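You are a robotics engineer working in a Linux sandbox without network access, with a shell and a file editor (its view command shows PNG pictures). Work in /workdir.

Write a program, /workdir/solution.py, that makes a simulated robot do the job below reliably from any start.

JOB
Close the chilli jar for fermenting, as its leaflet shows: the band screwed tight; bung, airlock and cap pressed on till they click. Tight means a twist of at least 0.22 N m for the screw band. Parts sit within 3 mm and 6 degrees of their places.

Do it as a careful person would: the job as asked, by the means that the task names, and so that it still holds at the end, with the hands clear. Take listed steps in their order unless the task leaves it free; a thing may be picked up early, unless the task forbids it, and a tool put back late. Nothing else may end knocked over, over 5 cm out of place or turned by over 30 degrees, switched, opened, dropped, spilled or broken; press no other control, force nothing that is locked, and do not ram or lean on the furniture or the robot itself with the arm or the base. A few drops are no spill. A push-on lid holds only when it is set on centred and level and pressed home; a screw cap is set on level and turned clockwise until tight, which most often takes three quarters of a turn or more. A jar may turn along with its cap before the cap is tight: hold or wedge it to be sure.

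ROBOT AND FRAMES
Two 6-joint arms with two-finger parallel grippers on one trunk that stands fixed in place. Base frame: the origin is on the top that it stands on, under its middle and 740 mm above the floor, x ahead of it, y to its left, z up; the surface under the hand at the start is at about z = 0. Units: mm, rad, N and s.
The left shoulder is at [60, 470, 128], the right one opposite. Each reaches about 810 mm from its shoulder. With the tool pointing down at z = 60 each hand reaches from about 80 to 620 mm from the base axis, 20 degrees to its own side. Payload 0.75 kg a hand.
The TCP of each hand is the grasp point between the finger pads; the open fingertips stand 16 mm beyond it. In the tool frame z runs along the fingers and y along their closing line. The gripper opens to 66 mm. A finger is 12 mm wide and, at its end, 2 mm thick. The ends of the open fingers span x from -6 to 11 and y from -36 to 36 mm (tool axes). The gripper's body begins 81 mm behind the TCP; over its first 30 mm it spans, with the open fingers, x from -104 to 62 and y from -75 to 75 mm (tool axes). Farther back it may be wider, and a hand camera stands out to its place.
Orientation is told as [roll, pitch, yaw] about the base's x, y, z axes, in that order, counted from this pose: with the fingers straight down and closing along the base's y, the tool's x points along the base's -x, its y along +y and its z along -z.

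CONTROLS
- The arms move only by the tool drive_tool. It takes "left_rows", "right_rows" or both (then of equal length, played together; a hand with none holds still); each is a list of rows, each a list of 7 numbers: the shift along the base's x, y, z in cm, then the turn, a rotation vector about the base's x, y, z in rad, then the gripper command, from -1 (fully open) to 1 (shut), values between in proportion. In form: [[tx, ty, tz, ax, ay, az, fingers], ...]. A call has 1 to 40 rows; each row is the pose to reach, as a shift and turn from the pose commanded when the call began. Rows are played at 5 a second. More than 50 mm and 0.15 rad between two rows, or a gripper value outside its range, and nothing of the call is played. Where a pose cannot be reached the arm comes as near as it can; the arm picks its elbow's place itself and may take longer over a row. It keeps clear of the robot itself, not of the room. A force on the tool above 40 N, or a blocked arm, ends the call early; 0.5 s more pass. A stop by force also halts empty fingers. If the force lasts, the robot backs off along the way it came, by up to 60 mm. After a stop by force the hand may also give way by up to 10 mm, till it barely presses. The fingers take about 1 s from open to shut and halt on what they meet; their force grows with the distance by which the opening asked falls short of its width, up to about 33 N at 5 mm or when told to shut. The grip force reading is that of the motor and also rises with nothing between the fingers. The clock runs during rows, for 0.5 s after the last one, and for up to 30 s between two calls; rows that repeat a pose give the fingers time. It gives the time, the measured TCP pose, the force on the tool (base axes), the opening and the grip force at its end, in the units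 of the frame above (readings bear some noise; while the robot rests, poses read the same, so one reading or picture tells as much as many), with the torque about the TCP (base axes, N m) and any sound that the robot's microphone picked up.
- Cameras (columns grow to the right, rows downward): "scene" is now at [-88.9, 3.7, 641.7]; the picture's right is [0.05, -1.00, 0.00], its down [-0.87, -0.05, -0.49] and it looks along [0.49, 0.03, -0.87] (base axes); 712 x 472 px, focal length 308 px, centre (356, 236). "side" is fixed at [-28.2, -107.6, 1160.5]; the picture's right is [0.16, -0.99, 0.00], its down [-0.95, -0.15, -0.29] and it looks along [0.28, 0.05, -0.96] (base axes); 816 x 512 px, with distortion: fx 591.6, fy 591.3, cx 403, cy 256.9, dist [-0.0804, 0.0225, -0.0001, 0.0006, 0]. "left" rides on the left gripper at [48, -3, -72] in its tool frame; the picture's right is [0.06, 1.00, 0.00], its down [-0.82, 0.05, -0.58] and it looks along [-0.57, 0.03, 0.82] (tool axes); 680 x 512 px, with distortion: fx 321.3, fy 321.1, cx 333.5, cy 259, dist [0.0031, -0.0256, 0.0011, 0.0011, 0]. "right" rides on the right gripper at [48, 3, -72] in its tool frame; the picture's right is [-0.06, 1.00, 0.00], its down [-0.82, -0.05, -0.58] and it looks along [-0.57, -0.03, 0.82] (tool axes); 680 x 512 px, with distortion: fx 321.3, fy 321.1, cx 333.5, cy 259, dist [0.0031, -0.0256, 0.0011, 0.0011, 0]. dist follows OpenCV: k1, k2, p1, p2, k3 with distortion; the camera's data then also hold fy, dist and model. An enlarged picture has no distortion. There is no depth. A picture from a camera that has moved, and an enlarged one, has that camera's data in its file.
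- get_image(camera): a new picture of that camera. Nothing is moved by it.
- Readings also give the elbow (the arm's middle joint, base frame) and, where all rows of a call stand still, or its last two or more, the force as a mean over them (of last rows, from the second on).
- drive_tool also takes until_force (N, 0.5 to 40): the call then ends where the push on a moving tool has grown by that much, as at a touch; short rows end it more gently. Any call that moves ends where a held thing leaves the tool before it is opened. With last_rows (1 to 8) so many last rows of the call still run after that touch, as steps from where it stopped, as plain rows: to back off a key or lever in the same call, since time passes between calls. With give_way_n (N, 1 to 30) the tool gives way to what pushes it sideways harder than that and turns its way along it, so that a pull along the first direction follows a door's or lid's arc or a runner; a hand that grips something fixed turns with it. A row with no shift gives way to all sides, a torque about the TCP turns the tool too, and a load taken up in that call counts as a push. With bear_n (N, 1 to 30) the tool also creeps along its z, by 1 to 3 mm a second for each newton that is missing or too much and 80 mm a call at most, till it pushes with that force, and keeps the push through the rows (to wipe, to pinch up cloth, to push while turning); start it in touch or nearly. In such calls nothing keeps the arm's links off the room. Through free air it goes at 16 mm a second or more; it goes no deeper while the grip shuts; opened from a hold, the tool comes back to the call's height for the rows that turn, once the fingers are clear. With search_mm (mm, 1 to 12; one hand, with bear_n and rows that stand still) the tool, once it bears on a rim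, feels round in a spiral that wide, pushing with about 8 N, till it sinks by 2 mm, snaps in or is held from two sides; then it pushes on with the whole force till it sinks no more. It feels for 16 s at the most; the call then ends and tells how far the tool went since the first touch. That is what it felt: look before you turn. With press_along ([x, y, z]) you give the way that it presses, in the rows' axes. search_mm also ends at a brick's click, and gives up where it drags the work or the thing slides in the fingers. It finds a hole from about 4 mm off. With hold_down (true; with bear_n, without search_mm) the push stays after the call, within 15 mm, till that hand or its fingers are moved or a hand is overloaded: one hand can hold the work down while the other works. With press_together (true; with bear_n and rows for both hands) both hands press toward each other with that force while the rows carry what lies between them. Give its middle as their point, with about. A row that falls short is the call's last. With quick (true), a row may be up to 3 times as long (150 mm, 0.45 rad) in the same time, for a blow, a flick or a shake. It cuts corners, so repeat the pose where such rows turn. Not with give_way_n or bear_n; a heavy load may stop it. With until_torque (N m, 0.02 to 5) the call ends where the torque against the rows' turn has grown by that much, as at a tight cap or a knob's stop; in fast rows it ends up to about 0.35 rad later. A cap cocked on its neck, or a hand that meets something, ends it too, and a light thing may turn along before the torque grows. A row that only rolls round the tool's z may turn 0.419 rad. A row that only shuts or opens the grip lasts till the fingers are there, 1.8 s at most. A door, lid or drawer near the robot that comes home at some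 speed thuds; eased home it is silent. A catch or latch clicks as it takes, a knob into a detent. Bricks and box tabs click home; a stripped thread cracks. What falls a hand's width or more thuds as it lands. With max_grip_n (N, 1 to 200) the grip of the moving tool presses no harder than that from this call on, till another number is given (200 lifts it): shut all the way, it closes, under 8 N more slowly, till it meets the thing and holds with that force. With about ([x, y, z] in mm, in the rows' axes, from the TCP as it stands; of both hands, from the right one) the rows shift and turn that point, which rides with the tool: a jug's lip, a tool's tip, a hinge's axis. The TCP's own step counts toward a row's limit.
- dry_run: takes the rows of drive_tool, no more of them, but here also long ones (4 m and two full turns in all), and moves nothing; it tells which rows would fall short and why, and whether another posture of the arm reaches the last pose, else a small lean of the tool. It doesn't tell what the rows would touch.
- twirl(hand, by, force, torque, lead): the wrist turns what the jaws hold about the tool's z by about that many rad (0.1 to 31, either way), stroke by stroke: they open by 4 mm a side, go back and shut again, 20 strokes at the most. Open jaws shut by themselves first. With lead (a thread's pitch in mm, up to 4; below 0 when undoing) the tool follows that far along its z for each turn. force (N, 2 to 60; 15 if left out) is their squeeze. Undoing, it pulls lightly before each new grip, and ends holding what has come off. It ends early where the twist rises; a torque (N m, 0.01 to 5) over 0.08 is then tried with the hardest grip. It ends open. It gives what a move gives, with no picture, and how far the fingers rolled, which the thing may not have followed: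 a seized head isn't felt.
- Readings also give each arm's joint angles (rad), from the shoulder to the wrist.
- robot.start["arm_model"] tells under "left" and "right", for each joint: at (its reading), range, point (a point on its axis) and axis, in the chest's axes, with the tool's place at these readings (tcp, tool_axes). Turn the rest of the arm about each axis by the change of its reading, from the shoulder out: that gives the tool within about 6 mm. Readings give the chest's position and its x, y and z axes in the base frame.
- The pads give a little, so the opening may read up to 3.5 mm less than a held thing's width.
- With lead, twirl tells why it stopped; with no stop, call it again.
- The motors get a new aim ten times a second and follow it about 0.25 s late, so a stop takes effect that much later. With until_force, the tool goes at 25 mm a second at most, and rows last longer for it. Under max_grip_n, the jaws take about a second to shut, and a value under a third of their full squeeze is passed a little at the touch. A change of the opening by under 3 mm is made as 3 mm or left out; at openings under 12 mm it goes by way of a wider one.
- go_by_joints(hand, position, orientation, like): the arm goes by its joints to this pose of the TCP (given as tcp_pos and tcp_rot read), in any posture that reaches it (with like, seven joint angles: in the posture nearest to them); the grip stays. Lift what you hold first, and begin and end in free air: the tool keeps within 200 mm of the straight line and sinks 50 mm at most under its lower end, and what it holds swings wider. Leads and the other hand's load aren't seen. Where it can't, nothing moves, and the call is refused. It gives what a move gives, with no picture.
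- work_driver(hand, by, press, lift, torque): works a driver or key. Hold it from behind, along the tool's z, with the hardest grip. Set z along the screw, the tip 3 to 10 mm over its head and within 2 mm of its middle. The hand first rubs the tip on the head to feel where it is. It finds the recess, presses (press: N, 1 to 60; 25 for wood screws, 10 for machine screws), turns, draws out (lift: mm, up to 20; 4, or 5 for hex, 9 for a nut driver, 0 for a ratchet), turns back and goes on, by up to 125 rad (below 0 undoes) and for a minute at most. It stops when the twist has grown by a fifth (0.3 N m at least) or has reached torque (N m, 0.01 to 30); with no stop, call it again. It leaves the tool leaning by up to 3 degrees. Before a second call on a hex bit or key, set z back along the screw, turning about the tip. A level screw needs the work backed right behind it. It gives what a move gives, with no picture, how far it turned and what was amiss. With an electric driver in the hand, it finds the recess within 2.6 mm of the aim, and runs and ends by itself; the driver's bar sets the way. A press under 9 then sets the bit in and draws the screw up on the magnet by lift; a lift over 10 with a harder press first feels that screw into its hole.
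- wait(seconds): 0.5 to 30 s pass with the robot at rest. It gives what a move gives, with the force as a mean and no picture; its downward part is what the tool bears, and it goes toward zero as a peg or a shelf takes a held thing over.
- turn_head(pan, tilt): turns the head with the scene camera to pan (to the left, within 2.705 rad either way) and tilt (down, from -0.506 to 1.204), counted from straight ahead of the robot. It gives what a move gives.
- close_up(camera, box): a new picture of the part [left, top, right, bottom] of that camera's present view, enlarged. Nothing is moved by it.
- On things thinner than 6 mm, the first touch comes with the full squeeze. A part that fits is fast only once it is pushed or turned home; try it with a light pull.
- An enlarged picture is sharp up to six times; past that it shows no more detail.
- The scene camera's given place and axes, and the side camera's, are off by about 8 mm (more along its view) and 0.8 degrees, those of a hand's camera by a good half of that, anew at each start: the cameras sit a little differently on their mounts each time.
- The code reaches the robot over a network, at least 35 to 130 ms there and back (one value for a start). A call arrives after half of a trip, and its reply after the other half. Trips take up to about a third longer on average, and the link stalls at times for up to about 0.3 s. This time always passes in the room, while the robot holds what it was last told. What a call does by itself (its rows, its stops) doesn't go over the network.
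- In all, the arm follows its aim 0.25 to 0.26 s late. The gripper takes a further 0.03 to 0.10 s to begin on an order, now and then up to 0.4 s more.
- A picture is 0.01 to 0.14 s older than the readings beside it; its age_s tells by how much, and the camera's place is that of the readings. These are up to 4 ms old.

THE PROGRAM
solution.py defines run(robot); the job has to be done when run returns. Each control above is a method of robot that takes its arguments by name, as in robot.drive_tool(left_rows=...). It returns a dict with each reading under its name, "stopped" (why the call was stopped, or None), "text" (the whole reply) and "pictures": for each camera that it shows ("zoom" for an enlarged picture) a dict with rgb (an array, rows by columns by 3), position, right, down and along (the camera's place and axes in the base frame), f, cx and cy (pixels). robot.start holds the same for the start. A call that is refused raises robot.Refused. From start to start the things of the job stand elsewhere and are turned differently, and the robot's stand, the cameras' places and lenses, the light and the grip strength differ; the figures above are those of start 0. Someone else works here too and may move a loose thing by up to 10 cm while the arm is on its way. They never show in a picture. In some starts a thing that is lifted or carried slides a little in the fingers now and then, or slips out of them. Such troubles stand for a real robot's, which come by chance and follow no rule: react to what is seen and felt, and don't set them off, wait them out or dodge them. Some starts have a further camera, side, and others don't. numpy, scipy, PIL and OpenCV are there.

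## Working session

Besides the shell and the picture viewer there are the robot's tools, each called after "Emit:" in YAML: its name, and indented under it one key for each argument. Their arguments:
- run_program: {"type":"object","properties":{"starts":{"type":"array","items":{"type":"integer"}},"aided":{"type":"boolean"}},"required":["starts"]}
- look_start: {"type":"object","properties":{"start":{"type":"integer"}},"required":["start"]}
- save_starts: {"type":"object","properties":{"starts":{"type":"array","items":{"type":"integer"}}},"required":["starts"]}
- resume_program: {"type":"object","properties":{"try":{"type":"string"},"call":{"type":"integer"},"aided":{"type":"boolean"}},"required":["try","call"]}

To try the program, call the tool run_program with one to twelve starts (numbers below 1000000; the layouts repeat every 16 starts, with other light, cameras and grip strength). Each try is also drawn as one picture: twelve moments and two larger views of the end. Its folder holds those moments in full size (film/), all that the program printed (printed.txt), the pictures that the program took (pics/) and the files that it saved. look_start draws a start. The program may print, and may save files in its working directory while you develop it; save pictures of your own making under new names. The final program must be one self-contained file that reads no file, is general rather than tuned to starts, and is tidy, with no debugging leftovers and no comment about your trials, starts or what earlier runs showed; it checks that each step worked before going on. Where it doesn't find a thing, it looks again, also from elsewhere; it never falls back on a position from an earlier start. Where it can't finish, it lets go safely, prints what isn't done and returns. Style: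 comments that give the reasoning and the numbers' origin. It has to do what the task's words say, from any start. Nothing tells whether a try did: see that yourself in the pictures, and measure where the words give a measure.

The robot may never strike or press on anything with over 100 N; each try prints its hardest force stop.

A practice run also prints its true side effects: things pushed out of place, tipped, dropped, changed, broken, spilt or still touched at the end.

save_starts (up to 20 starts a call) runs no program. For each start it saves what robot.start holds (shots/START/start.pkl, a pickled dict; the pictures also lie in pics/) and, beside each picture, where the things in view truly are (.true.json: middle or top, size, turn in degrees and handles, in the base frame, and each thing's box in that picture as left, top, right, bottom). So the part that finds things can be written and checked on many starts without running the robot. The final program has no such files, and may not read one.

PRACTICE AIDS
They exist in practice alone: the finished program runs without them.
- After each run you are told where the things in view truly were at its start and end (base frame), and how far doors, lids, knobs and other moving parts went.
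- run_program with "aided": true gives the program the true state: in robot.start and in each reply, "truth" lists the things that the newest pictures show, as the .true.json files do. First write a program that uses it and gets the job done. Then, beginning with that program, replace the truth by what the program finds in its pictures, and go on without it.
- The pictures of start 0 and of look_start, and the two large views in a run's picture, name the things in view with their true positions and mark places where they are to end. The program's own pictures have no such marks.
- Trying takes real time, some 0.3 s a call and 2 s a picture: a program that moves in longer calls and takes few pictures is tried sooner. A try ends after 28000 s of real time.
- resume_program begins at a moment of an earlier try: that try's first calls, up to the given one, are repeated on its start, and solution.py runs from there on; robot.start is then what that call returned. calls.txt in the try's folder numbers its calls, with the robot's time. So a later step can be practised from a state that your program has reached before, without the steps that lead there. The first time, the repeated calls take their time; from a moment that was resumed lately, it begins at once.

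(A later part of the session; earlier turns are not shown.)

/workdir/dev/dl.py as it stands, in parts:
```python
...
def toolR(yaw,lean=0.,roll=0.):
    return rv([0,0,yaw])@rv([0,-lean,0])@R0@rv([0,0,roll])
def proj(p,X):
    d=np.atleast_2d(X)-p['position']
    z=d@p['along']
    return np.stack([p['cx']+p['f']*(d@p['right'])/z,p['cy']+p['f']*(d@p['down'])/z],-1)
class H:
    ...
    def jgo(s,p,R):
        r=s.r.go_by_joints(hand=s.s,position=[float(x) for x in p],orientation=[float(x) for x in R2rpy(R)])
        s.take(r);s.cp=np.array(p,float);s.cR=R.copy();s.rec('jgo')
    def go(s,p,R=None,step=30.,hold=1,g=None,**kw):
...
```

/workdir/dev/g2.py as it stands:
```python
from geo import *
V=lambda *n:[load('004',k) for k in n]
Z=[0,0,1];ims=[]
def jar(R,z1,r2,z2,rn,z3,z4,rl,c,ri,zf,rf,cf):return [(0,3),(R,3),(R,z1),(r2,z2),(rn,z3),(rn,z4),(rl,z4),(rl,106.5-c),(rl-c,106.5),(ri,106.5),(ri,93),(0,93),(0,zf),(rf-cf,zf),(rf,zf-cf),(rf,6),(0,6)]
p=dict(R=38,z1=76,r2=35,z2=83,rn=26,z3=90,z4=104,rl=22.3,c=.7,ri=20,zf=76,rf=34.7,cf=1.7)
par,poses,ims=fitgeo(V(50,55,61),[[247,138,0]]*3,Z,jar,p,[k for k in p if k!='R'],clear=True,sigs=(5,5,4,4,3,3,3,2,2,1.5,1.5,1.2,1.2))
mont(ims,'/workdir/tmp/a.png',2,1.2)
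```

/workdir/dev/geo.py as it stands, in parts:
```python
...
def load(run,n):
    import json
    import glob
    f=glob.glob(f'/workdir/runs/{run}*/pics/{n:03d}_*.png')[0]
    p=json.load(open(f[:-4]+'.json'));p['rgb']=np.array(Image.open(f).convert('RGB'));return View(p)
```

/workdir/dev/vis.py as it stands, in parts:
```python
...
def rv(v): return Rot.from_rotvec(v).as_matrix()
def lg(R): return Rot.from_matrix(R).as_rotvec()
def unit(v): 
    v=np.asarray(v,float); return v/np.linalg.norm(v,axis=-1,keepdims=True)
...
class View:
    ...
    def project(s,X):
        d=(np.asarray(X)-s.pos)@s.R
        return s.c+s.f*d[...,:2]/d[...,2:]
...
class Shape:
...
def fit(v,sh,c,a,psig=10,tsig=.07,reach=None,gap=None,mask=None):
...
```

```bash
cd /workdir/dev; df -h /workdir | tail -1; cat > kin.py <<'E'
import numpy as np,pickle
from vis import rv,lg
class Kin:
    def __init__(s,start,side):
        m=start['arm_model'][side];k=[0,1,3,4,5,6];o=np.array(start['chest position'])
        s.at=np.array(m['at'])[k];s.pt=np.array(m['point'])[k]+o;s.ax=np.array(m['axis'])[k];s.ax/=np.linalg.norm(s.ax,axis=1)[:,None]
        s.tcp=np.array(m['tcp'])+o;s.R=np.array(m['tool_axes']).T;s.range=np.array(m['range'])[k]
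    def fk(s,q):
        R=np.eye(3);t=np.zeros(3);A=[];P=[]
        for i in range(6):
            A.append(R@s.ax[i]);P.append(R@s.pt[i]+t)
            Q=rv(s.ax[i]*(q[i]-s.at[i]));t=t+R@(s.pt[i]-Q@s.pt[i]);R=R@Q
        p=R@s.tcp+t;A=np.array(A);P=np.array(P)
        return p,R@s.R,np.vstack([np.cross(A,p-P).T,A.T]),P,A
    def ik(s,p,R,q):
        q=np.array(q,float)
        for _ in range(30):
            p1,R1,J,_,_=s.fk(q);e=np.r_[p-p1,lg(R@R1.T)]
            q=q+np.linalg.solve(J,e)
            if np.abs(e).max()<1e-5:break
        return q
E
cat > a1.py <<'E'
from kin import *
np.set_printoptions(precision=1,suppress=True,linewidth=200)
st=pickle.load(open('../shots/0/start.pkl','rb'));K=Kin(st,'left')
log=[l for l in pickle.load(open('../runs/005_start0/log.pkl','rb')) if l['kind']!='pic']
k6=[0,1,3,4,5,6];prev=None
for n,l in enumerate(log):
    q=l['q'][k6];p,R,J,_,_=K.fk(q);qc=K.ik(l['cp'],l['cR'],q);qr=K.ik(l['p'],l['R'],q)
    tau=J.T@np.r_[l['F']/1000,l['T']]
    if prev is not None and (n<14 or 50<n<64 or 64<n<85 or 95<n<110):print(n,'fkerr',(p-l['p']),'dcmd',(qc-prev[0])*1e3,'dq',(qr-prev[1])*1e3,'q-c',(qr-qc)*1e3,'tau',tau,'F',l['F'])
    prev=qc,qr
E
python3 a1.py
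```

```text
/dev/vda        252G  1.7G   80G   3% /
1 fkerr [-0.1  0.1  0.1] dcmd [  -0.    59.2  132.     0.  -191.1   -0.1] dq [   0.2   60.7  129.6   -0.3 -191.2    2.9] q-c [-2.4  9.2 -5.7  1.4  7.2 -0.9] tau [-0.  -1.4 -1.5 -0.1 -0.3 -0.1] F [ 1.6 -0.5  3.8]
2 fkerr [-0.1 -0.3  0.3] dcmd [-24.3  53.4 -74.2  -0.   20.7 -24.3] dq [-16.3  52.9 -54.    1.9  13.6 -19.1] q-c [ 5.7  8.7 14.5  3.3 -0.   4.3] tau [0.1 1.2 3.4 0.2 1.7 0.1] F [-8.3  3.6 -2.5]
3 fkerr [-0.1  0.1 -0.8] dcmd [ 24.3 -53.4  74.2   0.  -20.7  24.3] dq [ 13.5 -28.8  55.1  -0.3 -19.2  15.4] q-c [-5.2 33.4 -4.6  3.   1.6 -4.5] tau [-0.5  0.3 -2.7 -0.3 -1.8 -0.1] F [ 9.3 -3.2 -1.5]
4 fkerr [-0.2  0.1 -0.4] dcmd [ 26.7 -52.5  70.2   0.  -17.6  26.7] dq [ 24.4 -59.4  72.9  -1.3 -17.1  26.9] q-c [-7.5 26.5 -1.9  1.7  2.1 -4.4] tau [ 0.1  0.1 -2.5 -0.  -1.7 -0.1] F [ 7.6 -4.3 -1.1]
5 fkerr [-0.1  0.   0.5] dcmd [-26.7  52.5 -70.2  -0.   17.6 -26.7] dq [-15.3  32.1 -54.9  -0.1  21.5 -17.2] q-c [ 3.8  6.1 13.4  1.6  6.   5.1] tau [0.2 1.  3.1 0.2 1.6 0.1] F [-7.7  3.2 -2. ]
6 fkerr [-0.1 -0.5  0.3] dcmd [-47.9 -27.6  37.2  -0.   -9.6 -47.9] dq [-50.8  -8.2  21.9   1.  -11.4 -51.2] q-c [ 1.  25.5 -1.9  2.6  4.2  1.8] tau [ 0.2 -0.2 -2.9  0.2 -1.8  0.1] F [ 8.  -4.8 -0.1]
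7 fkerr [0.6 0.3 0.5] dcmd [ 47.9  27.6 -37.2   0.    9.6  47.9] dq [ 40.9   4.6 -14.   -0.3   6.7  41. ] q-c [-6.   2.5 21.2  2.3  1.3 -5.1] tau [-0.3  0.6  2.5 -0.2  1.2 -0.1] F [-5.6  4.2 -1.4]
8 fkerr [-0.2 -0.  -0.3] dcmd [ 45.5  30.1 -41.4   0.   11.3  45.5] dq [ 45.7  28.7 -41.6   0.1  11.   43.7] q-c [-5.8  1.1 21.1  2.4  0.9 -6.9] tau [-0.2  0.7  3.  -0.2  1.6 -0.1] F [-6.8  5.1 -1.4]
9 fkerr [-0.1 -0.4 -0. ] dcmd [-45.5 -30.1  41.4  -0.  -11.3 -45.5] dq [-37.2  -8.   21.9  -0.2  -8.4 -35.2] q-c [ 2.5 23.2  1.5  2.2  3.8  3.4] tau [ 0.   0.  -2.8  0.1 -1.9  0.1] F [ 8.4 -4.9 -0.8]
10 fkerr [-0.3  0.5 -0.5] dcmd [  0.  -23.7 -39.7  -0.   63.3   0. ] dq [  0.7 -20.7 -26.2  -1.4  61.3  -0.9] q-c [ 3.1 26.2 15.   0.8  1.8  2.5] tau [0.2 1.8 1.5 0.2 0.  0.1] F [-0.9 -0.2 -5.1]
11 fkerr [-0.3  0.5  0.1] dcmd [ -0.   23.7  39.7   0.  -63.3  -0. ] dq [ -0.1   1.9  25.7   0.1 -60.7   0.2] q-c [3.  4.3 1.  0.9 4.5 2.7] tau [ 0.2 -1.1 -1.3  0.2 -0.3  0. ] F [ 1.1 -1.4  3.1]
12 fkerr [-0.1  0.5 -0.4] dcmd [ -0.   27.6  35.4   0.  -62.9  -0. ] dq [  0.3  28.2  32.3   0.  -60.5   0.2] q-c [ 3.3  5.  -2.1  0.9  6.9  2.9] tau [ 0.1 -1.2 -1.3  0.1 -0.2  0.1] F [ 1.1 -1.1  3.3]
13 fkerr [ 0.   0.3 -0.1] dcmd [  0.  -27.6 -35.4  -0.   62.9   0. ] dq [ -1.3  -9.2 -13.9   1.9  57.5  -0.4] q-c [ 2.1 23.3 19.4  2.9  1.5  2.5] tau [ 0.2  1.7  1.1  0.2 -0.2  0.1] F [-0.2 -0.8 -5. ]
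51 fkerr [ 0.3  0.3 -0.3] dcmd [ -0.    9.5   4.9   0.  -14.3  -0. ] dq [-0.4  4.6  0.3  2.2 -3.5 -0.7] q-c [ 1.2 -4.5  4.6  2.2  5.7 -2. ] tau [ 0.  -4.2 -2.  -0.2  0.6 -0.1] F [-1.3  0.8 11.5]
52 fkerr [ 0.3  0.4 -0.3] dcmd [ -0.    9.6   4.6   0.  -14.2  -0. ] dq [ 0.4 -1.2  2.7 -0.5 -4.7  4.7] q-c [  1.7 -15.4   2.8   1.7  15.3   2.7] tau [ 0.2 -6.5 -2.4 -0.2  1.4 -0. ] F [-4.2  1.6 18.7]
53 fkerr [ 0.2  0.6 -0.2] dcmd [ -0.    9.8   4.3   0.  -14.2  -0. ] dq [ 0.3  0.7 -0.7  0.   0.   3.3] q-c [  2.  -24.5  -2.2   1.7  29.4   6. ] tau [ 0.1 -9.7 -3.4 -0.3  2.2  0.1] F [-6.6  2.9 28.2]
54 fkerr [0.7 0.2 0.3] dcmd [ -0.   10.    4.1   0.  -14.1  -0. ] dq [-0.6 -0.8  2.2  1.6 -3.1 -1.5] q-c [  1.5 -35.4  -4.1   3.3  40.4   4.5] tau [  0.3 -13.1  -4.6  -0.2   2.9   0.2] F [-9.2  3.2 37.9]
55 fkerr [0.6 0.5 0.2] dcmd [ -8.7  18.6 -31.8  -0.   13.2  -8.7] dq [ 0.8  0.2 -2.7 -3.8  5.3  1. ] q-c [ 11.  -53.8  24.9  -0.5  32.4  14.3] tau [-0.1 -1.6 -1.2 -0.1 -0.   0. ] F [ 0.8 -0.2  4.2]
56 fkerr [-0.2  0.3  0. ] dcmd [ 17.8 -37.   63.    0.  -26.1  17.7] dq [  7.9 -32.3  52.3  -2.3 -28.   13.3] q-c [  1.1 -49.1  14.2  -2.9  30.5   9.8] tau [-0.4 -1.3 -3.8 -0.4 -1.9 -0.1] F [ 9.5 -3.2  0.5]
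57 fkerr [ 0.1 -0.1 -0.3] dcmd [-27.    9.3 -15.8  -0.    6.5 -27. ] dq [-10.   -1.4   1.    6.2   5.7 -18.7] q-c [ 18.  -59.8  30.9   3.4  29.7  18.1] tau [0.2 0.1 0.4 0.2 0.2 0.1] F [-1.4 -0.2 -0.2]
58 fkerr [0.5 0.2 0. ] dcmd [ 35.5  18.5 -31.5   0.   13.   35.5] dq [ 22.6  15.7 -27.9  -2.2  13.1  27. ] q-c [  5.1 -62.6  34.5   1.2  29.8   9.5] tau [-0.6  0.8  3.1 -0.3  1.6 -0. ] F [-6.7  5.5  0.1]
59 fkerr [-0.3  0.1 -0. ] dcmd [ -17.6 -171.2 -116.7   -0.1  287.9  -17.5] dq [  -8.7 -137.8 -134.4    1.1  294.1   -7.8] q-c [ 14.1 -29.2  16.8   2.4  36.1  19.2] tau [ 0.1  2.   1.4  0.2 -0.1  0.1] F [-0.1 -0.4 -5.3]
60 fkerr [-0.   0.3 -0.5] dcmd [ 278.2 -314.1  120.8    0.1  193.1  278.3] dq [ 282.4 -303.9   69.5   -5.1  210.5  280.7] q-c [ 18.2 -19.  -34.6  -2.8  53.5  21.6] tau [-0.2 -0.2 -2.7 -0.2 -1.8 -0.1] F [ 6.8 -5.1  2.1]
61 fkerr [ 0.3 -0.   0.2] dcmd [-15.5  -6.8   0.8  -0.    6.  -15.5] dq [-5.5 -6.9  2.1  0.7  7.  -5.5] q-c [ 28.3 -19.1 -33.3  -2.2  54.4  31.6] tau [ 0.3 -0.3 -2.2  0.3 -1.4  0.1] F [ 3.9 -5.2  2. ]
62 fkerr [-0.   0.2 -0.1] dcmd [ 0.2  2.9  0.   0.  -2.9  0.2] dq [-0.2 -0.1  1.1 -0.  -1.  -0.2] q-c [ 27.8 -22.  -32.1  -2.2  56.2  31.1] tau [ 0.2 -0.1 -2.5  0.2 -1.5  0.1] F [ 5.3 -6.2  2.3]
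63 fkerr [ 0.1 -0.  -0. ] dcmd [-5.5  2.2 -2.3 -0.   0.1 -5.5] dq [-4.2  0.4 -0.1 -0.  -0.3 -4.2] q-c [ 29.1 -23.8 -30.   -2.2  55.8  32.4] tau [ 0.2 -0.1 -1.1  0.2 -0.6  0.1] F [ 1.9 -2.8  1.4]
65 fkerr [-0.2 -0.3 -0. ] dcmd [ 4.7  4.1  3.7  0.  -7.8  4.7] dq [-1.3 -0.4  0.4  0.3 -9.9 -0.4] q-c [ 17.  -27.4 -36.5  -1.9  56.   21.3] tau [ 0.1 -1.  -1.7  0.1 -0.4 -0.1] F [ 2.  -1.8  3.9]
66 fkerr [-0.3 -0.1  0.1] dcmd [ 2.6 -0.4 -5.3  0.   5.7  2.6] dq [ 1.1  0.7 -0.4 -1.6  3.9  2.3] q-c [ 15.5 -26.3 -31.6  -3.4  54.2  21. ] tau [-0.1  0.1  0.4 -0.1  0.1 -0.1] F [-0.3  1.1 -0.8]
67 fkerr [-0.2 -0.2  0.2] dcmd [ 61.5 -12.1  16.6   0.   -4.5  61.5] dq [59.8  0.9  7.5 -0.7 -0.4 59.9] q-c [ 13.8 -13.3 -40.7  -4.1  58.4  19.4] tau [-0.  -0.2 -2.5 -0.  -1.5 -0.1] F [ 5.6 -5.5  2.5]
68 fkerr [-0.3 -0.1 -0.1] dcmd [-13.8  -1.6 -20.7  -0.   22.3 -13.7] dq [-2.5 -0.1 -1.8  0.3 16.  -4.6] q-c [ 25.1 -11.8 -21.9  -3.8  52.1  28.5] tau [0.4 1.5 1.7 0.4 0.1 0.1] F [-1.9 -0.4 -5.4]
69 fkerr [ 0.  -0.2 -0.3] dcmd [-19.4 -15.1  13.3  -0.    1.8 -19.4] dq [-18.  -13.8   1.2  -0.4   2.6 -18. ] q-c [ 26.5 -10.5 -34.   -4.2  53.   30. ] tau [ 0.1  0.6 -1.1  0.2 -1.2  0.1] F [ 3.4 -4.4 -0.7]
70 fkerr [-0.1 -0.2 -0.4] dcmd [ 10.2  12.7 -11.3   0.   -1.4  10.2] dq [-0.2  0.2 -0.5  0.   0.4  1.8] q-c [ 16.1 -23.  -23.2  -4.2  54.8  21.6] tau [ 0.4  0.7  2.3  0.3  1.1 -0. ] F [-4.7  3.1 -3.3]
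71 fkerr [ 0.   0.2 -0.4] dcmd [ 6.3 -0.9  5.4  0.  -4.5  6.3] dq [ 5.6  0.7 -0.8  0.7 -2.1  5.5] q-c [ 15.4 -21.4 -29.4  -3.5  57.2  20.8] tau [-0.2  0.6  1.1 -0.1  0.4 -0.1] F [-0.5  1.7 -2.1]
72 fkerr [-0.1  0.2 -0.4] dcmd [-7.6  2.6 -0.1 -0.  -2.4 -7.6] dq [-0.2  0.2 -0.3 -0.  -2.8 -0.2] q-c [ 22.7 -23.8 -29.5  -3.5  56.8  28.2] tau [0.1 0.2 0.8 0.1 0.5 0.1] F [-1.9  1.2 -0.8]
73 fkerr [ 0.  -0.1 -0.4] dcmd [-25.7  -1.9  -2.1  -0.    4.1 -25.7] dq [-21.4  -0.9   0.9  -0.1  -0.1 -21.4] q-c [ 27.  -22.7 -26.4  -3.6  52.6  32.4] tau [0.3 0.3 1.  0.3 0.4 0.1] F [-2.6  0.8 -1.7]
74 fkerr [-0.3  0.2 -0.3] dcmd [-1.2  5.4 -5.8 -0.   0.3 -1.2] dq [ 0.   1.  -4.7 -0.   3.7 -1. ] q-c [ 28.2 -27.2 -25.4  -3.6  56.   32.7] tau [-0.1  0.7  2.8  0.   1.3  0.1] F [-5.2  5.1 -4.3]
75 fkerr [-0.7  0.  -0.1] dcmd [ -6.2  10.7   4.   -0.  -14.7  -6.2] dq [ -5.4   8.7  -0.2  -1.4 -14.2  -6.2] q-c [ 29.  -29.2 -29.6  -4.9  56.5  32.6] tau [ 0.3 -0.2  0.9  0.3  0.8  0.1] F [-3.3  1.6  0.1]
76 fkerr [-0.2 -0.3  0.1] dcmd [-1.5  0.2  9.7  0.  -9.9 -1.6] dq [-4.2 -1.   1.7 -0.6 -8.6 -4.1] q-c [ 26.3 -30.3 -37.5  -5.5  57.9  30. ] tau [ 0.2 -0.9 -1.2  0.2 -0.2  0. ] F [ 0.4 -1.4  3.2]
77 fkerr [-0.1 -0.4  0.4] dcmd [  4.8   7.9 -15.6   0.    7.7   4.8] dq [-0.3  9.3 -1.3  0.5  4.  -0.3] q-c [ 21.2 -28.9 -23.3  -5.   54.2  24.9] tau [ 0.1  0.4  2.8  0.1  1.6 -0. ] F [-6.   5.6 -3.1]
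78 fkerr [-0.1 -0.1  0. ] dcmd [  8.6 -17.3   5.9   0.   11.3   8.6] dq [ 1.3 -1.8 -1.4  0.6 11.   5.1] q-c [ 13.9 -13.5 -30.6  -4.4  53.9  21.4] tau [-0.1  0.5 -0.3 -0.1 -0.7 -0.1] F [ 2.3 -1.4 -1.4]
79 fkerr [ 0.1 -0.1 -0.3] dcmd [-1.7 -9.5  9.7 -0.  -0.2 -1.7] dq [ 0.8 -7.9 -0.2 -0.6  0.4  0.9] q-c [ 16.4 -11.9 -40.5  -5.   54.5  24. ] tau [ 0.   0.2 -2.4 -0.  -1.7 -0.1] F [ 6.2 -5.9  1.3]
80 fkerr [ 0.1  0.1 -0. ] dcmd [ 2.7  6.1 -4.2  0.  -1.9  2.7] dq [ 0.4 -0.   0.   0.   0.   0.4] q-c [ 14.1 -18.  -36.4  -5.   56.4  21.7] tau [-0.4  0.1 -1.3 -0.3 -0.9 -0.1] F [ 4.4 -2.   1. ]
81 fkerr [-0.1 -0.4 -0.2] dcmd [-14.3  16.8  16.3  -0.  -33.1 -14.3] dq [ -4.6   4.3  16.3   0.3 -34.7  -7.5] q-c [ 23.8 -30.5 -36.4  -4.7  54.7  28.5] tau [ 0.2 -0.8 -1.3  0.2 -0.3  0.1] F [ 0.8 -1.8  3. ]
82 fkerr [-0.1 -0.3  0. ] dcmd [-2.4 -0.  -3.2 -0.   3.2 -2.4] dq [-1.5  0.4  0.3 -0.7  1.5 -1.4] q-c [ 24.7 -30.1 -32.9  -5.5  53.   29.5] tau [ 0.2 -0.6 -0.6  0.2 -0.1  0.1] F [-0.5 -0.7  1.5]
83 fkerr [-0.1 -0.2  0.3] dcmd [ -4.5  -2.5 -10.9  -0.   13.4  -4.5] dq [-4.5 -0.2  1.2 -0.2  8.9 -4.4] q-c [ 24.8 -27.8 -20.8  -5.7  48.5  29.6] tau [0.6 0.2 1.3 0.5 0.6 0.1] F [-4.1  0.8 -1.8]
84 fkerr [-0.1 -0.2 -0. ] dcmd [  4.7  -1.4 -11.2   0.   12.6   4.7] dq [ -1.3   0.1 -10.2   2.   16.5  -1.6] q-c [ 18.8 -26.3 -19.8  -3.7  52.4  23.3] tau [-0.2  0.3  2.1 -0.1  1.1  0. ] F [-4.1  4.5 -2.5]
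96 fkerr [-0.2 -0.3  0.6] dcmd [  4.9   8.  -16.3   0.    8.3   4.9] dq [ 1.7 -0.6  1.  -0.6  3.7  2.6] q-c [ 10.   12.4 -48.3  -9.9  54.6  13.8] tau [-0.4  1.8  2.9 -0.1  1.6 -0.1] F [-2.5  8.5 -5.4]
97 fkerr [-0.  -0.   0.5] dcmd [  5.2 -48.2  75.3   0.  -27.1   5.2] dq [  8.8 -32.3  52.9  -0.6 -18.6   8.9] q-c [ 13.6  28.2 -70.7 -10.5  63.   17.5] tau [ 0.  -0.8 -3.8  0.  -2.9 -0.1] F [  5.8 -13.7   4.3]
98 fkerr [ 0.4 -0.1 -0.3] dcmd [ -5.1  20.6 -30.3  -0.    9.8  -5.1] dq [ 1.2 -2.8  0.  -1.1  0.1  1. ] q-c [ 19.9   4.9 -40.3 -11.6  53.4  23.7] tau [-0.   1.5  3.   0.1  1.8  0. ] F [-3.7  9.  -4.9]
99 fkerr [-0.1 -0.2  0.4] dcmd [  2.2  34.6 -75.2  -0.   40.6   2.2] dq [ -2.   28.3 -80.3   2.4  43.3  -0.2] q-c [ 15.7  -1.5 -45.4  -9.2  56.1  21.3] tau [-0.2  1.3  3.5 -0.   2.5  0. ] F [-4.7 12.3 -5.4]
100 fkerr [-0.5  0.   0.5] dcmd [15.7  5.5  0.   0.  -5.5 15.7] dq [10.9 10.1 -6.4 -1.  -0.9  8.8] q-c [ 10.9   3.2 -51.8 -10.2  60.8  14.4] tau [ 0.   1.3  3.7  0.   2.8 -0.1] F [-5.  12.8 -4.9]
101 fkerr [-0.3 -0.3 -0.5] dcmd [ -1.7  -9.4  21.7  -0.  -12.3  -1.7] dq [ 0.5  1.2 -0.4 -0.8 -9.8  0.4] q-c [ 13.   13.8 -74.  -11.   63.4  16.5] tau [-0.1 -1.3 -2.  -0.  -1.1 -0.1] F [ 2.6 -5.3  3.8]
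102 fkerr [-0.3 -0.1 -0.7] dcmd [-5.  -1.7  3.  -0.  -1.2 -5. ] dq [ 0.4  0.9 -0.  -0.7  1.1  0.3] q-c [ 18.5  16.4 -77.  -11.8  65.6  21.8] tau [ 0.1 -1.3 -2.3  0.1 -1.3 -0. ] F [ 2.4 -6.7  4.2]
103 fkerr [-0.5  0.   0.1] dcmd [-13.7  -7.2 -30.1  -0.   37.2 -13.7] dq [ -7.3  -2.6 -12.1   0.1  33.   -8.6] q-c [ 24.9  21.  -59.  -11.7  61.4  27. ] tau [0.5 1.9 2.5 0.3 1.2 0.1] F [-3.6  5.7 -5.4]
104 fkerr [-0.5  0.   0.3] dcmd [ 4.  -4.  13.5  0.  -9.5  4. ] dq [-0.1  1.5 -1.9  0.  -5.  -0.1] q-c [ 20.8  26.5 -74.4 -11.7  65.9  22.9] tau [ 0.3 -0.5 -2.2  0.1 -1.8  0. ] F [ 3.  -9.   2.8]
105 fkerr [-0.4 -0.3  0.2] dcmd [ -0.8  -5.8  30.9   0.  -25.2  -0.8] dq [ -0.4  -2.7  32.1   1.1 -26.8  -0.9] q-c [ 21.2  29.6 -73.3 -10.5  64.3  22.8] tau [ 0.5 -0.4 -3.5  0.2 -3.   0. ] F [  5.  -14.8   3.6]
106 fkerr [0.1 0.3 0.1] dcmd [ 11.9  24.2 -51.3   0.   27.1  11.9] dq [  1.9   2.4 -36.4  -1.3  23.8   3.4] q-c [ 11.2   7.8 -58.4 -11.8  61.   14.3] tau [-0.7  1.9  4.  -0.2  2.7 -0.1] F [-3.8 13.5 -6.8]
107 fkerr [0.1 0.2 0.2] dcmd [ -5.9  -5.9  21.9  -0.  -16.1  -6. ] dq [ -0.1  -1.4   6.7   0.  -16.    0. ] q-c [ 17.1  12.3 -73.7 -11.8  61.   20.3] tau [ 0.  -1.7 -1.7  0.  -0.6  0. ] F [ 1.3 -3.3  4.4]
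108 fkerr [ 0.   0.3 -0.1] dcmd [-2.4 -7.8 17.  -0.  -9.2 -2.4] dq [ -0.2  -0.3  22.5   0.  -11.4   0.1] q-c [ 19.3  19.8 -68.1 -11.8  58.8  22.7] tau [ 0.3 -1.1 -2.7  0.2 -1.9  0. ] F [ 3.1 -9.5  4. ]
109 fkerr [ 0.3 -0.1  0.4] dcmd [  2.2  17.3 -30.1   0.   12.8   2.2] dq [-0.3  1.7 -7.9  1.1  8.7 -0.2] q-c [ 16.8   4.2 -45.9 -10.7  54.8  20.3] tau [ 0.1  1.4  3.5  0.1  2.5 -0. ] F [-5.  12.  -5.5]
```

```bash
cd /workdir/dev; cat > shapes.py <<'E'
from vis import *
SH={
'screw band':Shape([(28.05,0),(30.2,0),(30.2,18.8),(29,20),(20.25,20),(20.25,17),(28.05,17)]),
'stoneware weight':Shape([(0,0),(16.5,0),(18.5,2),(18.5,8),(16.5,10),(7,10),(7,20.5),(5.5,22),(0,22)]),
'airlock cap':Shape([(0,0),(19.5,0),(19.5,11.6),(18.3,12.8),(0,12.8)]),
'airlock float':Shape([(0,0),(10,0),(10,34.7),(9,35.7),(0,35.7)]),
'lid insert':Shape([(8,0),(18.5,0),(19.5,1),(19.5,5),(26,5),(26,8.3),(13,8.3),(13,17),(8,17)]),
'rubber seal':Shape([(22.6,0),(25.5,0),(26,.5),(26,3.5),(25.5,4),(22.6,4)]),
}
E
cat > a2.py <<'E'
import sys
from kin import *
from shapes import *
np.set_printoptions(precision=2,suppress=True,linewidth=200)
run=sys.argv[1]
log=[l for l in pickle.load(open(f'../runs/{run}/log.pkl','rb')) if l['kind']=='pic']
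TR={'screw band':[383,362,0],'stoneware weight':[338,231,0],'airlock cap':[203,41,0],'airlock float':[292,-2,0],'lid insert':[382,151,0],'rubber seal':[140,297,16]}
out=[]
for l in log:
    v=View(l['pic']);obs=[]
    for n,c in TR.items():
        c=np.array(c,float);d=(c-v.pos)@v.R;uv=v.project(c)
        if d[2]<30 or not(10<uv[0]<670 and 10<uv[1]<330):continue
        try:c1,R,w,C=fit(v,SH[n],c,[0,0,1],reach=25,tsig=.05)
        except Exception as e:continue
        if w>.33:obs.append((n,c1,R,w,C))
    del l['pic']['rgb'];l['obs']=obs;out.append(l)
    print(l['tag'],[(n[-6:],(c1-TR[n]).round(1).tolist(),np.degrees(R[:2,2]).round(1).tolist(),round(float(w),2)) for n,c1,R,w,C in obs if n in('screw band','stoneware weight','airlock cap')])
pickle.dump(out,open(f'../tmp/obs_{run}.pkl','wb'))
E
python3 a2.py 005_start0 > ../tmp/o0.txt & python3 a2.py 005_start16 > ../tmp/o16.txt; wait; cut -c1-150 ../tmp/o0.txt
```

```text
t0+1 [('w band', [2.4, -2.9, -2.3], [-1.7, -0.4], 0.55), ('weight', [3.6, -4.7, -2.2], [-0.7, -0.3], 0.53)]
t0-1 [('w band', [2.7, -2.6, -2.3], [-1.7, -0.5], 0.52), ('weight', [4.0, -4.6, -2.4], [-1.1, -0.3], 0.5)]
t1+1 [('w band', [2.8, -2.4, -2.2], [-1.6, -0.7], 0.53), ('weight', [4.0, -4.3, -2.2], [-1.3, -0.4], 0.53)]
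t1-1 [('w band', [2.5, -2.4, -2.5], [-1.6, -0.8], 0.54), ('weight', [3.7, -4.5, -2.3], [-1.1, -0.4], 0.51)]
t2+1 [('w band', [2.9, -2.7, -2.7], [-1.8, -0.6], 0.55), ('weight', [4.1, -4.7, -2.1], [-1.0, -0.3], 0.49)]
t2-1 [('w band', [2.5, -2.8, -2.1], [-1.8, -0.6], 0.49), ('weight', [3.7, -4.8, -2.4], [-1.4, -0.5], 0.55)]
r0+1 [('w band', [2.5, -3.2, -2.4], [-1.6, -0.5], 0.54), ('weight', [3.7, -5.0, -2.0], [-1.0, -0.4], 0.52)]
r0-1 [('w band', [2.9, -2.5, -2.4], [-1.5, -0.8], 0.53), ('weight', [4.0, -4.4, -2.1], [-1.1, -0.4], 0.55)]
r1+1 [('w band', [2.5, -2.6, -2.5], [-1.7, -0.7], 0.55), ('weight', [3.7, -4.6, -2.1], [-1.0, -0.3], 0.53)]
r1-1 [('w band', [2.6, -2.5, -2.8], [-1.2, -0.9], 0.54), ('weight', [3.9, -4.8, -2.0], [-1.0, -0.3], 0.51)]
r2+1 [('w band', [2.7, -2.7, -2.3], [-1.5, -0.5], 0.51), ('weight', [4.0, -4.6, -2.1], [-1.3, -0.5], 0.49)]
r2-1 [('w band', [2.8, -2.6, -2.8], [-1.6, -0.7], 0.54), ('weight', [4.0, -4.7, -2.4], [-1.2, -0.4], 0.52)]
lean-0.3 [('w band', [0.5, -0.9, -4.7], [-1.0, -1.5], 0.51), ('weight', [3.0, -3.0, -5.6], [-0.6, -0.9], 0.55)]
lean-0.15 [('w band', [2.1, -1.2, -3.8], [-1.8, -1.4], 0.51), ('weight', [3.8, -3.2, -3.7], [-0.8, -0.7], 0.53)]
lean0 [('w band', [2.8, -2.3, -2.8], [-1.3, -0.8], 0.51), ('weight', [4.2, -4.3, -2.4], [-1.2, -0.5], 0.5)]
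lean0.15 [('w band', [3.8, -3.9, -1.8], [-1.6, -0.3], 0.56), ('weight', [4.3, -6.0, -0.6], [-1.5, 0.1], 0.55)]
lean0.3 [('w band', [4.1, -5.8, -0.7], [-1.6, -0.0], 0.57), ('weight', [3.7, -7.7, 1.4], [-1.5, 0.5], 0.56)]
lean0.6 [('w band', [2.4, -11.2, -0.3], [-1.0, 1.0], 0.63), ('weight', [-0.4, -12.3, 3.7], [-1.1, 1.3], 0.67)]
lean0.9 [('w band', [-1.5, -14.8, -3.4], [0.3, 1.5], 0.62), ('weight', [-5.9, -15.6, 1.8], [-0.2, 1.8], 0.7)]
lean0.3 [('w band', [4.3, -5.5, -0.5], [-1.6, 0.2], 0.55), ('weight', [3.7, -7.3, 1.6], [-1.8, 0.4], 0.59)]
lean0 [('w band', [2.9, -2.1, -2.7], [-1.2, -0.8], 0.5), ('weight', [4.2, -4.2, -2.4], [-1.5, -0.3], 0.54)]
side-0.6 [('w band', [-1.2, 1.5, -5.1], [-0.2, -1.9], 0.58), ('weight', [0.2, 1.2, -6.4], [0.1, -1.2], 0.65)]
side-0.3 [('w band', [2.1, 0.3, -3.4], [-1.2, -0.2], 0.55), ('weight', [3.7, -0.4, -3.4], [-0.9, -0.9], 0.57)]
side-0.1 [('w band', [3.4, -0.6, -3.4], [-1.3, -1.4], 0.53), ('weight', [4.8, -2.4, -2.0], [-1.4, -0.4], 0.52)]
side0.1 [('w band', [4.1, -2.0, -3.5], [-1.3, -0.8], 0.55), ('weight', [5.3, -4.7, -2.7], [-1.7, 0.1], 0.56)]
side0.3 [('w band', [4.9, -2.8, -3.9], [-1.9, -0.4], 0.56), ('weight', [5.5, -5.8, -2.7], [-1.7, -0.3], 0.6)]
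side0.6 [('w band', [4.7, -2.4, -5.2], [-2.3, -0.1], 0.61), ('weight', [4.3, -6.3, -4.3], [-2.1, -0.8], 0.53)]
yaw1.5 [('w band', [7.7, 2.5, -5.4], [-1.6, -1.8], 0.65)]
yaw-1.5 [('weight', [5.1, -1.0, -2.0], [0.4, 0.6], 0.49)]
yaw-2.8 [('w band', [4.4, 3.9, -4.3], [-1.0, -0.7], 0.61), ('weight', [7.6, 1.4, -0.5], [0.0, 0.5], 0.47)]
far [('ck cap', [1.8, -9.2, 1.2], [0.6, 0.7], 0.61)]
far2 [('w band', [-3.1, 0.9, -5.6], [-1.0, 0.4], 0.46), ('weight', [-2.8, -8.1, 0.7], [-1.2, -0.0], 0.51), ('ck cap', [2.9, -11.4, 2.8], [-0.0, -0.3],
near [('w band', [7.9, 1.7, -0.2], [-2.1, -0.0], 0.63), ('weight', [8.1, -1.2, 3.4], [-1.2, 0.9], 0.52), ('ck cap', [13.6, -6.6, -4.8], [0.5, 0.7], 0.
c30 [('w band', [0.5, -4.2, -2.2], [-1.6, -0.9], 0.61)]
c20 [('w band', [0.1, -4.5, -2.0], [-1.3, -0.9], 0.62)]
c15 [('w band', [-0.0, -4.4, -2.1], [-1.5, -0.8], 0.61)]
c10 [('w band', [0.0, -4.3, -2.2], [-1.6, -0.8], 0.61)]
c5 [('w band', [0.1, -4.6, -2.4], [-1.5, -0.8], 0.62)]
c0 [('w band', [0.1, -4.5, -2.6], [-1.4, -0.8], 0.6)]
cs[8, 0] [('w band', [0.0, -4.4, -2.0], [-1.5, -0.8], 0.61)]
cs[-8, 0] [('w band', [0.3, -4.5, -1.6], [-1.4, -0.7], 0.55)]
cs[0, 8] [('w band', [0.7, -3.1, -1.6], [-1.5, -0.7], 0.55)]
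cs[0, -8] [('w band', [0.2, -4.4, -1.6], [-1.4, -0.8], 0.63)]
```

```bash
cd /workdir/dev; cat > a3.py <<'E'
import sys
from kin import *
from vis import *
from scipy.optimize import least_squares
np.set_printoptions(precision=2,suppress=True,linewidth=200)
st=pickle.load(open('../shots/0/start.pkl','rb'));K=Kin(st,'left');k6=[0,1,3,4,5,6]
TR={'screw band':[383,362,0],'stoneware weight':[338,231,0],'airlock cap':[203,41,0],'airlock float':[292,-2,0],'lid insert':[382,151,0],'rubber seal':[140,297,16]}
names=list(TR)
def run(run,groups):
    out=pickle.load(open(f'../tmp/obs_{run}.pkl','rb'));rows=[]
    for l in out:
        q=K.ik(l['p'],l['R'],l['q'][k6]);p,R,J,P,A=K.fk(q)
        pos=np.array(l['pic']['position'])
        g=np.array([0,0,-1.])
        # gravity levers
        com=[(1,(P[1]+P[2])/2,.8),(2,(P[2]+P[3])/2,.32),(3,P[3],.41),(4,P[4]+R[:,2]*40,.12),(5,p-R[:,2]*95,.6)]
        tg=np.array([sum(m*9.81*A[j]@np.cross(c-P[j],g)/1000 for k,c,m in com if k>=j) for j in range(6)])
        for n,c,Ro,w,C in l['obs']:
            if np.linalg.norm(c-TR[n])>30:continue
            cols={}
            def rot(a,pt):return np.r_[np.cross(a,c-pt),a]
            cols['off']=[(rot(A[j],P[j]),.03) for j in range(6)]
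            cols['mt']=[(np.r_[R[:,k],0,0,0],4) for k in range(3)]+[(rot(R[:,k],pos),.01) for k in range(3)]
            cols['sag']=[(rot(A[j],P[j])*tg[j],[0,.005,.005,.02,.03,.03][j]) for j in range(1,5)]
            cols['gain']=[(rot(A[j],P[j])*q[j],.01) for j in range(6)]
            cols['harm']=[(rot(A[j],P[j])*f(q[j]),.01) for j in range(6) for f in(np.sin,np.cos)]
            cols['base']=[(np.r_[np.eye(3)[k],0,0,0],2) for k in range(3)]+[(rot(np.eye(3)[k],P[0]),.005) for k in range(2)]
            cols['len']=[(np.r_[unit(P[2]-P[1]),0,0,0],2),(np.r_[unit(P[4]-P[2]),0,0,0],2)]
            cols['twist']=[(rot(np.cross(A[j],A[j+1]) if j!=1 else unit(P[2]-P[1]),P[j+1]),.01) for j in range(5)]
            cols['foc']=[(np.r_[np.array(l['pic']['along'])*((c-pos)@l['pic']['along']),0,0,0],.01)]
            cols['obj']=[(np.r_[np.eye(3)[k]*(m==n),0,0,0],.3) for m in names for k in range(2)]+[(np.r_[(c-pos)*(m==n),0,0,0],.01) for m in names]
            cs=[x for gname in groups for x in cols[gname]]
            H=np.array([x[0] for x in cs]).T;sg=np.array([x[1] for x in cs])
            e=np.r_[TR[n]-c,np.cross(Ro[:,2],[0,0,1])]
            B=np.zeros((5,6));B[:3,:3]=np.eye(3);B[3:,3:]=Ro[:,:2].T
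            Cc=C+np.diag([.3**2]*3+[.004**2]*2);Lw=np.linalg.inv(np.linalg.cholesky(Cc))
            rows.append((Lw@B@H,Lw@B@e,B@H,B@e,l['tag'],n))
    w=np.ones(len(rows))
    for it in range(5):
        Hh=np.vstack([r[0]*k for r,k in zip(rows,w)]);e=np.concatenate([r[1]*k for r,k in zip(rows,w)])
        x=np.linalg.solve(Hh.T@Hh+np.diag(sg**-2.),Hh.T@e)
        chi=np.array([np.sum((r[1]-r[0]@x)**2) for r in rows]);w=1/np.sqrt(1+chi/15)
    res=np.array([r[3]-r[2]@x for r in rows])
    print(run,groups,'chi med',np.median(chi).round(1),'mean',np.minimum(chi,60).mean().round(1),'mad',1.48*np.median(np.abs(res),0)*[1,1,1,57,57])
    i=0
    for gname in groups:
        k=len(cols[gname]);y=x[i:i+k];s=sg[i:i+k];i+=k
        if len(groups)<6 and 'sag' in groups:print('     ',gname,np.where(s<.1,y*1000,y)[12 if gname=='obj' else 0:])
for r in('005_start0','005_start16'):
    for g in(['off','mt','obj'],['off','mt','obj','sag'],['off','mt','obj','gain'],['off','mt','obj','harm'],['off','mt','obj','sag','base','len'],['off','mt','obj','sag','twist','foc'],['off','mt','obj','sag','gain','foc'],['off','mt','obj','sag','harm','gain','twist','base','len','foc']):run(r,g)
E
python3 a3.py
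```

```text
005_start0 ['off', 'mt', 'obj'] chi med 1.5 mean 2.9 mad [0.29 0.27 0.51 0.38 0.36]
005_start0 ['off', 'mt', 'obj', 'sag'] chi med 1.1 mean 2.3 mad [0.25 0.28 0.5  0.37 0.29]
      off [-16.34   8.49   3.59  22.46  25.64 -33.84]
      mt [-0.44  2.52 -0.12  2.22 -0.43  1.35]
      obj [-11.46   5.02  10.21   1.99  -2.45   7.07]
      sag [-1.25 -3.74 -5.15  5.72]
005_start0 ['off', 'mt', 'obj', 'gain'] chi med 0.9 mean 1.8 mad [0.2  0.28 0.43 0.46 0.32]
005_start0 ['off', 'mt', 'obj', 'harm'] chi med 0.8 mean 1.5 mad [0.16 0.3  0.41 0.47 0.28]
005_start0 ['off', 'mt', 'obj', 'sag', 'base', 'len'] chi med 0.7 mean 1.0 mad [0.2  0.29 0.4  0.55 0.33]
005_start0 ['off', 'mt', 'obj', 'sag', 'twist', 'foc'] chi med 0.9 mean 1.7 mad [0.22 0.32 0.45 0.5  0.34]
005_start0 ['off', 'mt', 'obj', 'sag', 'gain', 'foc'] chi med 0.9 mean 1.7 mad [0.19 0.29 0.43 0.45 0.28]
005_start0 ['off', 'mt', 'obj', 'sag', 'harm', 'gain', 'twist', 'base', 'len', 'foc'] chi med 0.6 mean 0.9 mad [0.16 0.28 0.37 0.5  0.29]
005_start16 ['off', 'mt', 'obj'] chi med 1.1 mean 2.8 mad [0.32 0.31 0.48 0.34 0.23]
005_start16 ['off', 'mt', 'obj', 'sag'] chi med 0.9 mean 2.3 mad [0.28 0.31 0.39 0.34 0.21]
      off [-16.02   6.44   3.23  22.82  25.12 -27.81]
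      mt [-1.73 -0.53  3.49 -8.04 -3.82  3.72]
      obj [-12.64   3.29   7.25  -3.88  -3.29 -12.33]
      sag [-1.15 -2.57 -3.66  5.01]
005_start16 ['off', 'mt', 'obj', 'gain'] chi med 0.9 mean 2.0 mad [0.27 0.31 0.39 0.37 0.22]
005_start16 ['off', 'mt', 'obj', 'harm'] chi med 0.8 mean 1.5 mad [0.22 0.32 0.4  0.4  0.22]
005_start16 ['off', 'mt', 'obj', 'sag', 'base', 'len'] chi med 0.7 mean 1.2 mad [0.24 0.35 0.34 0.54 0.28]
005_start16 ['off', 'mt', 'obj', 'sag', 'twist', 'foc'] chi med 0.8 mean 1.7 mad [0.18 0.32 0.4  0.45 0.26]
005_start16 ['off', 'mt', 'obj', 'sag', 'gain', 'foc'] chi med 0.9 mean 1.9 mad [0.25 0.3  0.41 0.36 0.2 ]
005_start16 ['off', 'mt', 'obj', 'sag', 'harm', 'gain', 'twist', 'base', 'len', 'foc'] chi med 0.6 mean 1.0 mad [0.2  0.33 0.32 0.49 0.23]
```

```bash
cd /workdir
cat > solution.py <<'E'
import sys; sys.path.insert(0,'/workdir/dev')
from dl import *
def run(robot):
    log=[]
    L=H(robot,'left',log)
    r=robot.turn_head(pan=0.6,tilt=0.85)
    sp=robot.get_image(camera='scene')['pictures']['scene']
    P=np.array([200.,130,300]);vd=P-sp['position'];vd/=np.linalg.norm(vd)
    z=np.cross(vd,[0,0,1]);z/=np.linalg.norm(z)
    def shot(X,rad):
        c=proj(sp,X)[0];h=rad*sp['f']/np.linalg.norm(X-sp['position'])
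        robot.close_up(camera='scene',box=[int(c[0]-1.5*h),int(c[1]-h),int(c[0]+1.5*h),int(c[1]+h)])
    x=-vd;R=np.stack([x,np.cross(z,x),z],1)
    L.jgo(P,R);L.go(P,g=0);L.go(P,hold=4);print(L.p,L.R.round(3),L.w);shot(P-z*25,45);shot(P-z*100,130)
    L.go(P,R@rv([0,0,np.pi/2]));print(L.p,L.R.round(3));shot(P-z*25,45);shot(P-z*100,130)
    L.go(P,R@rv([0,0,0]),g=1);L.go(P,hold=5);shot(P-z*25,45)
    L.jgo([300,300,250],toolR(0));L.go(L.cp,g=-1);L.go(L.cp,hold=5)
    robot.close_up(camera='left',box=[150,140,490,396])
    L.go(L.cp,g=0);L.go(L.cp,hold=5);print(L.w)
    robot.close_up(camera='left',box=[150,140,490,396])
    rng=np.random.default_rng(1)
    for c,R in(([300,300,200],toolR(0)),([250,30,200],toolR(-1)),([300,-60,130],toolR(-1)),([250,100,200],toolR(-1,1.5))):
        L.go(c,R);d=np.zeros(3)
        for i in range(16):
            d=d*.6+rng.normal(size=3)*rng.choice([3,8,12]);L.go(c+d,rv(rng.normal(size=3)*.012)@R,hold=2)
    pickle.dump(log,open('log.pkl','wb'))
E
```

```text
(no output)
```

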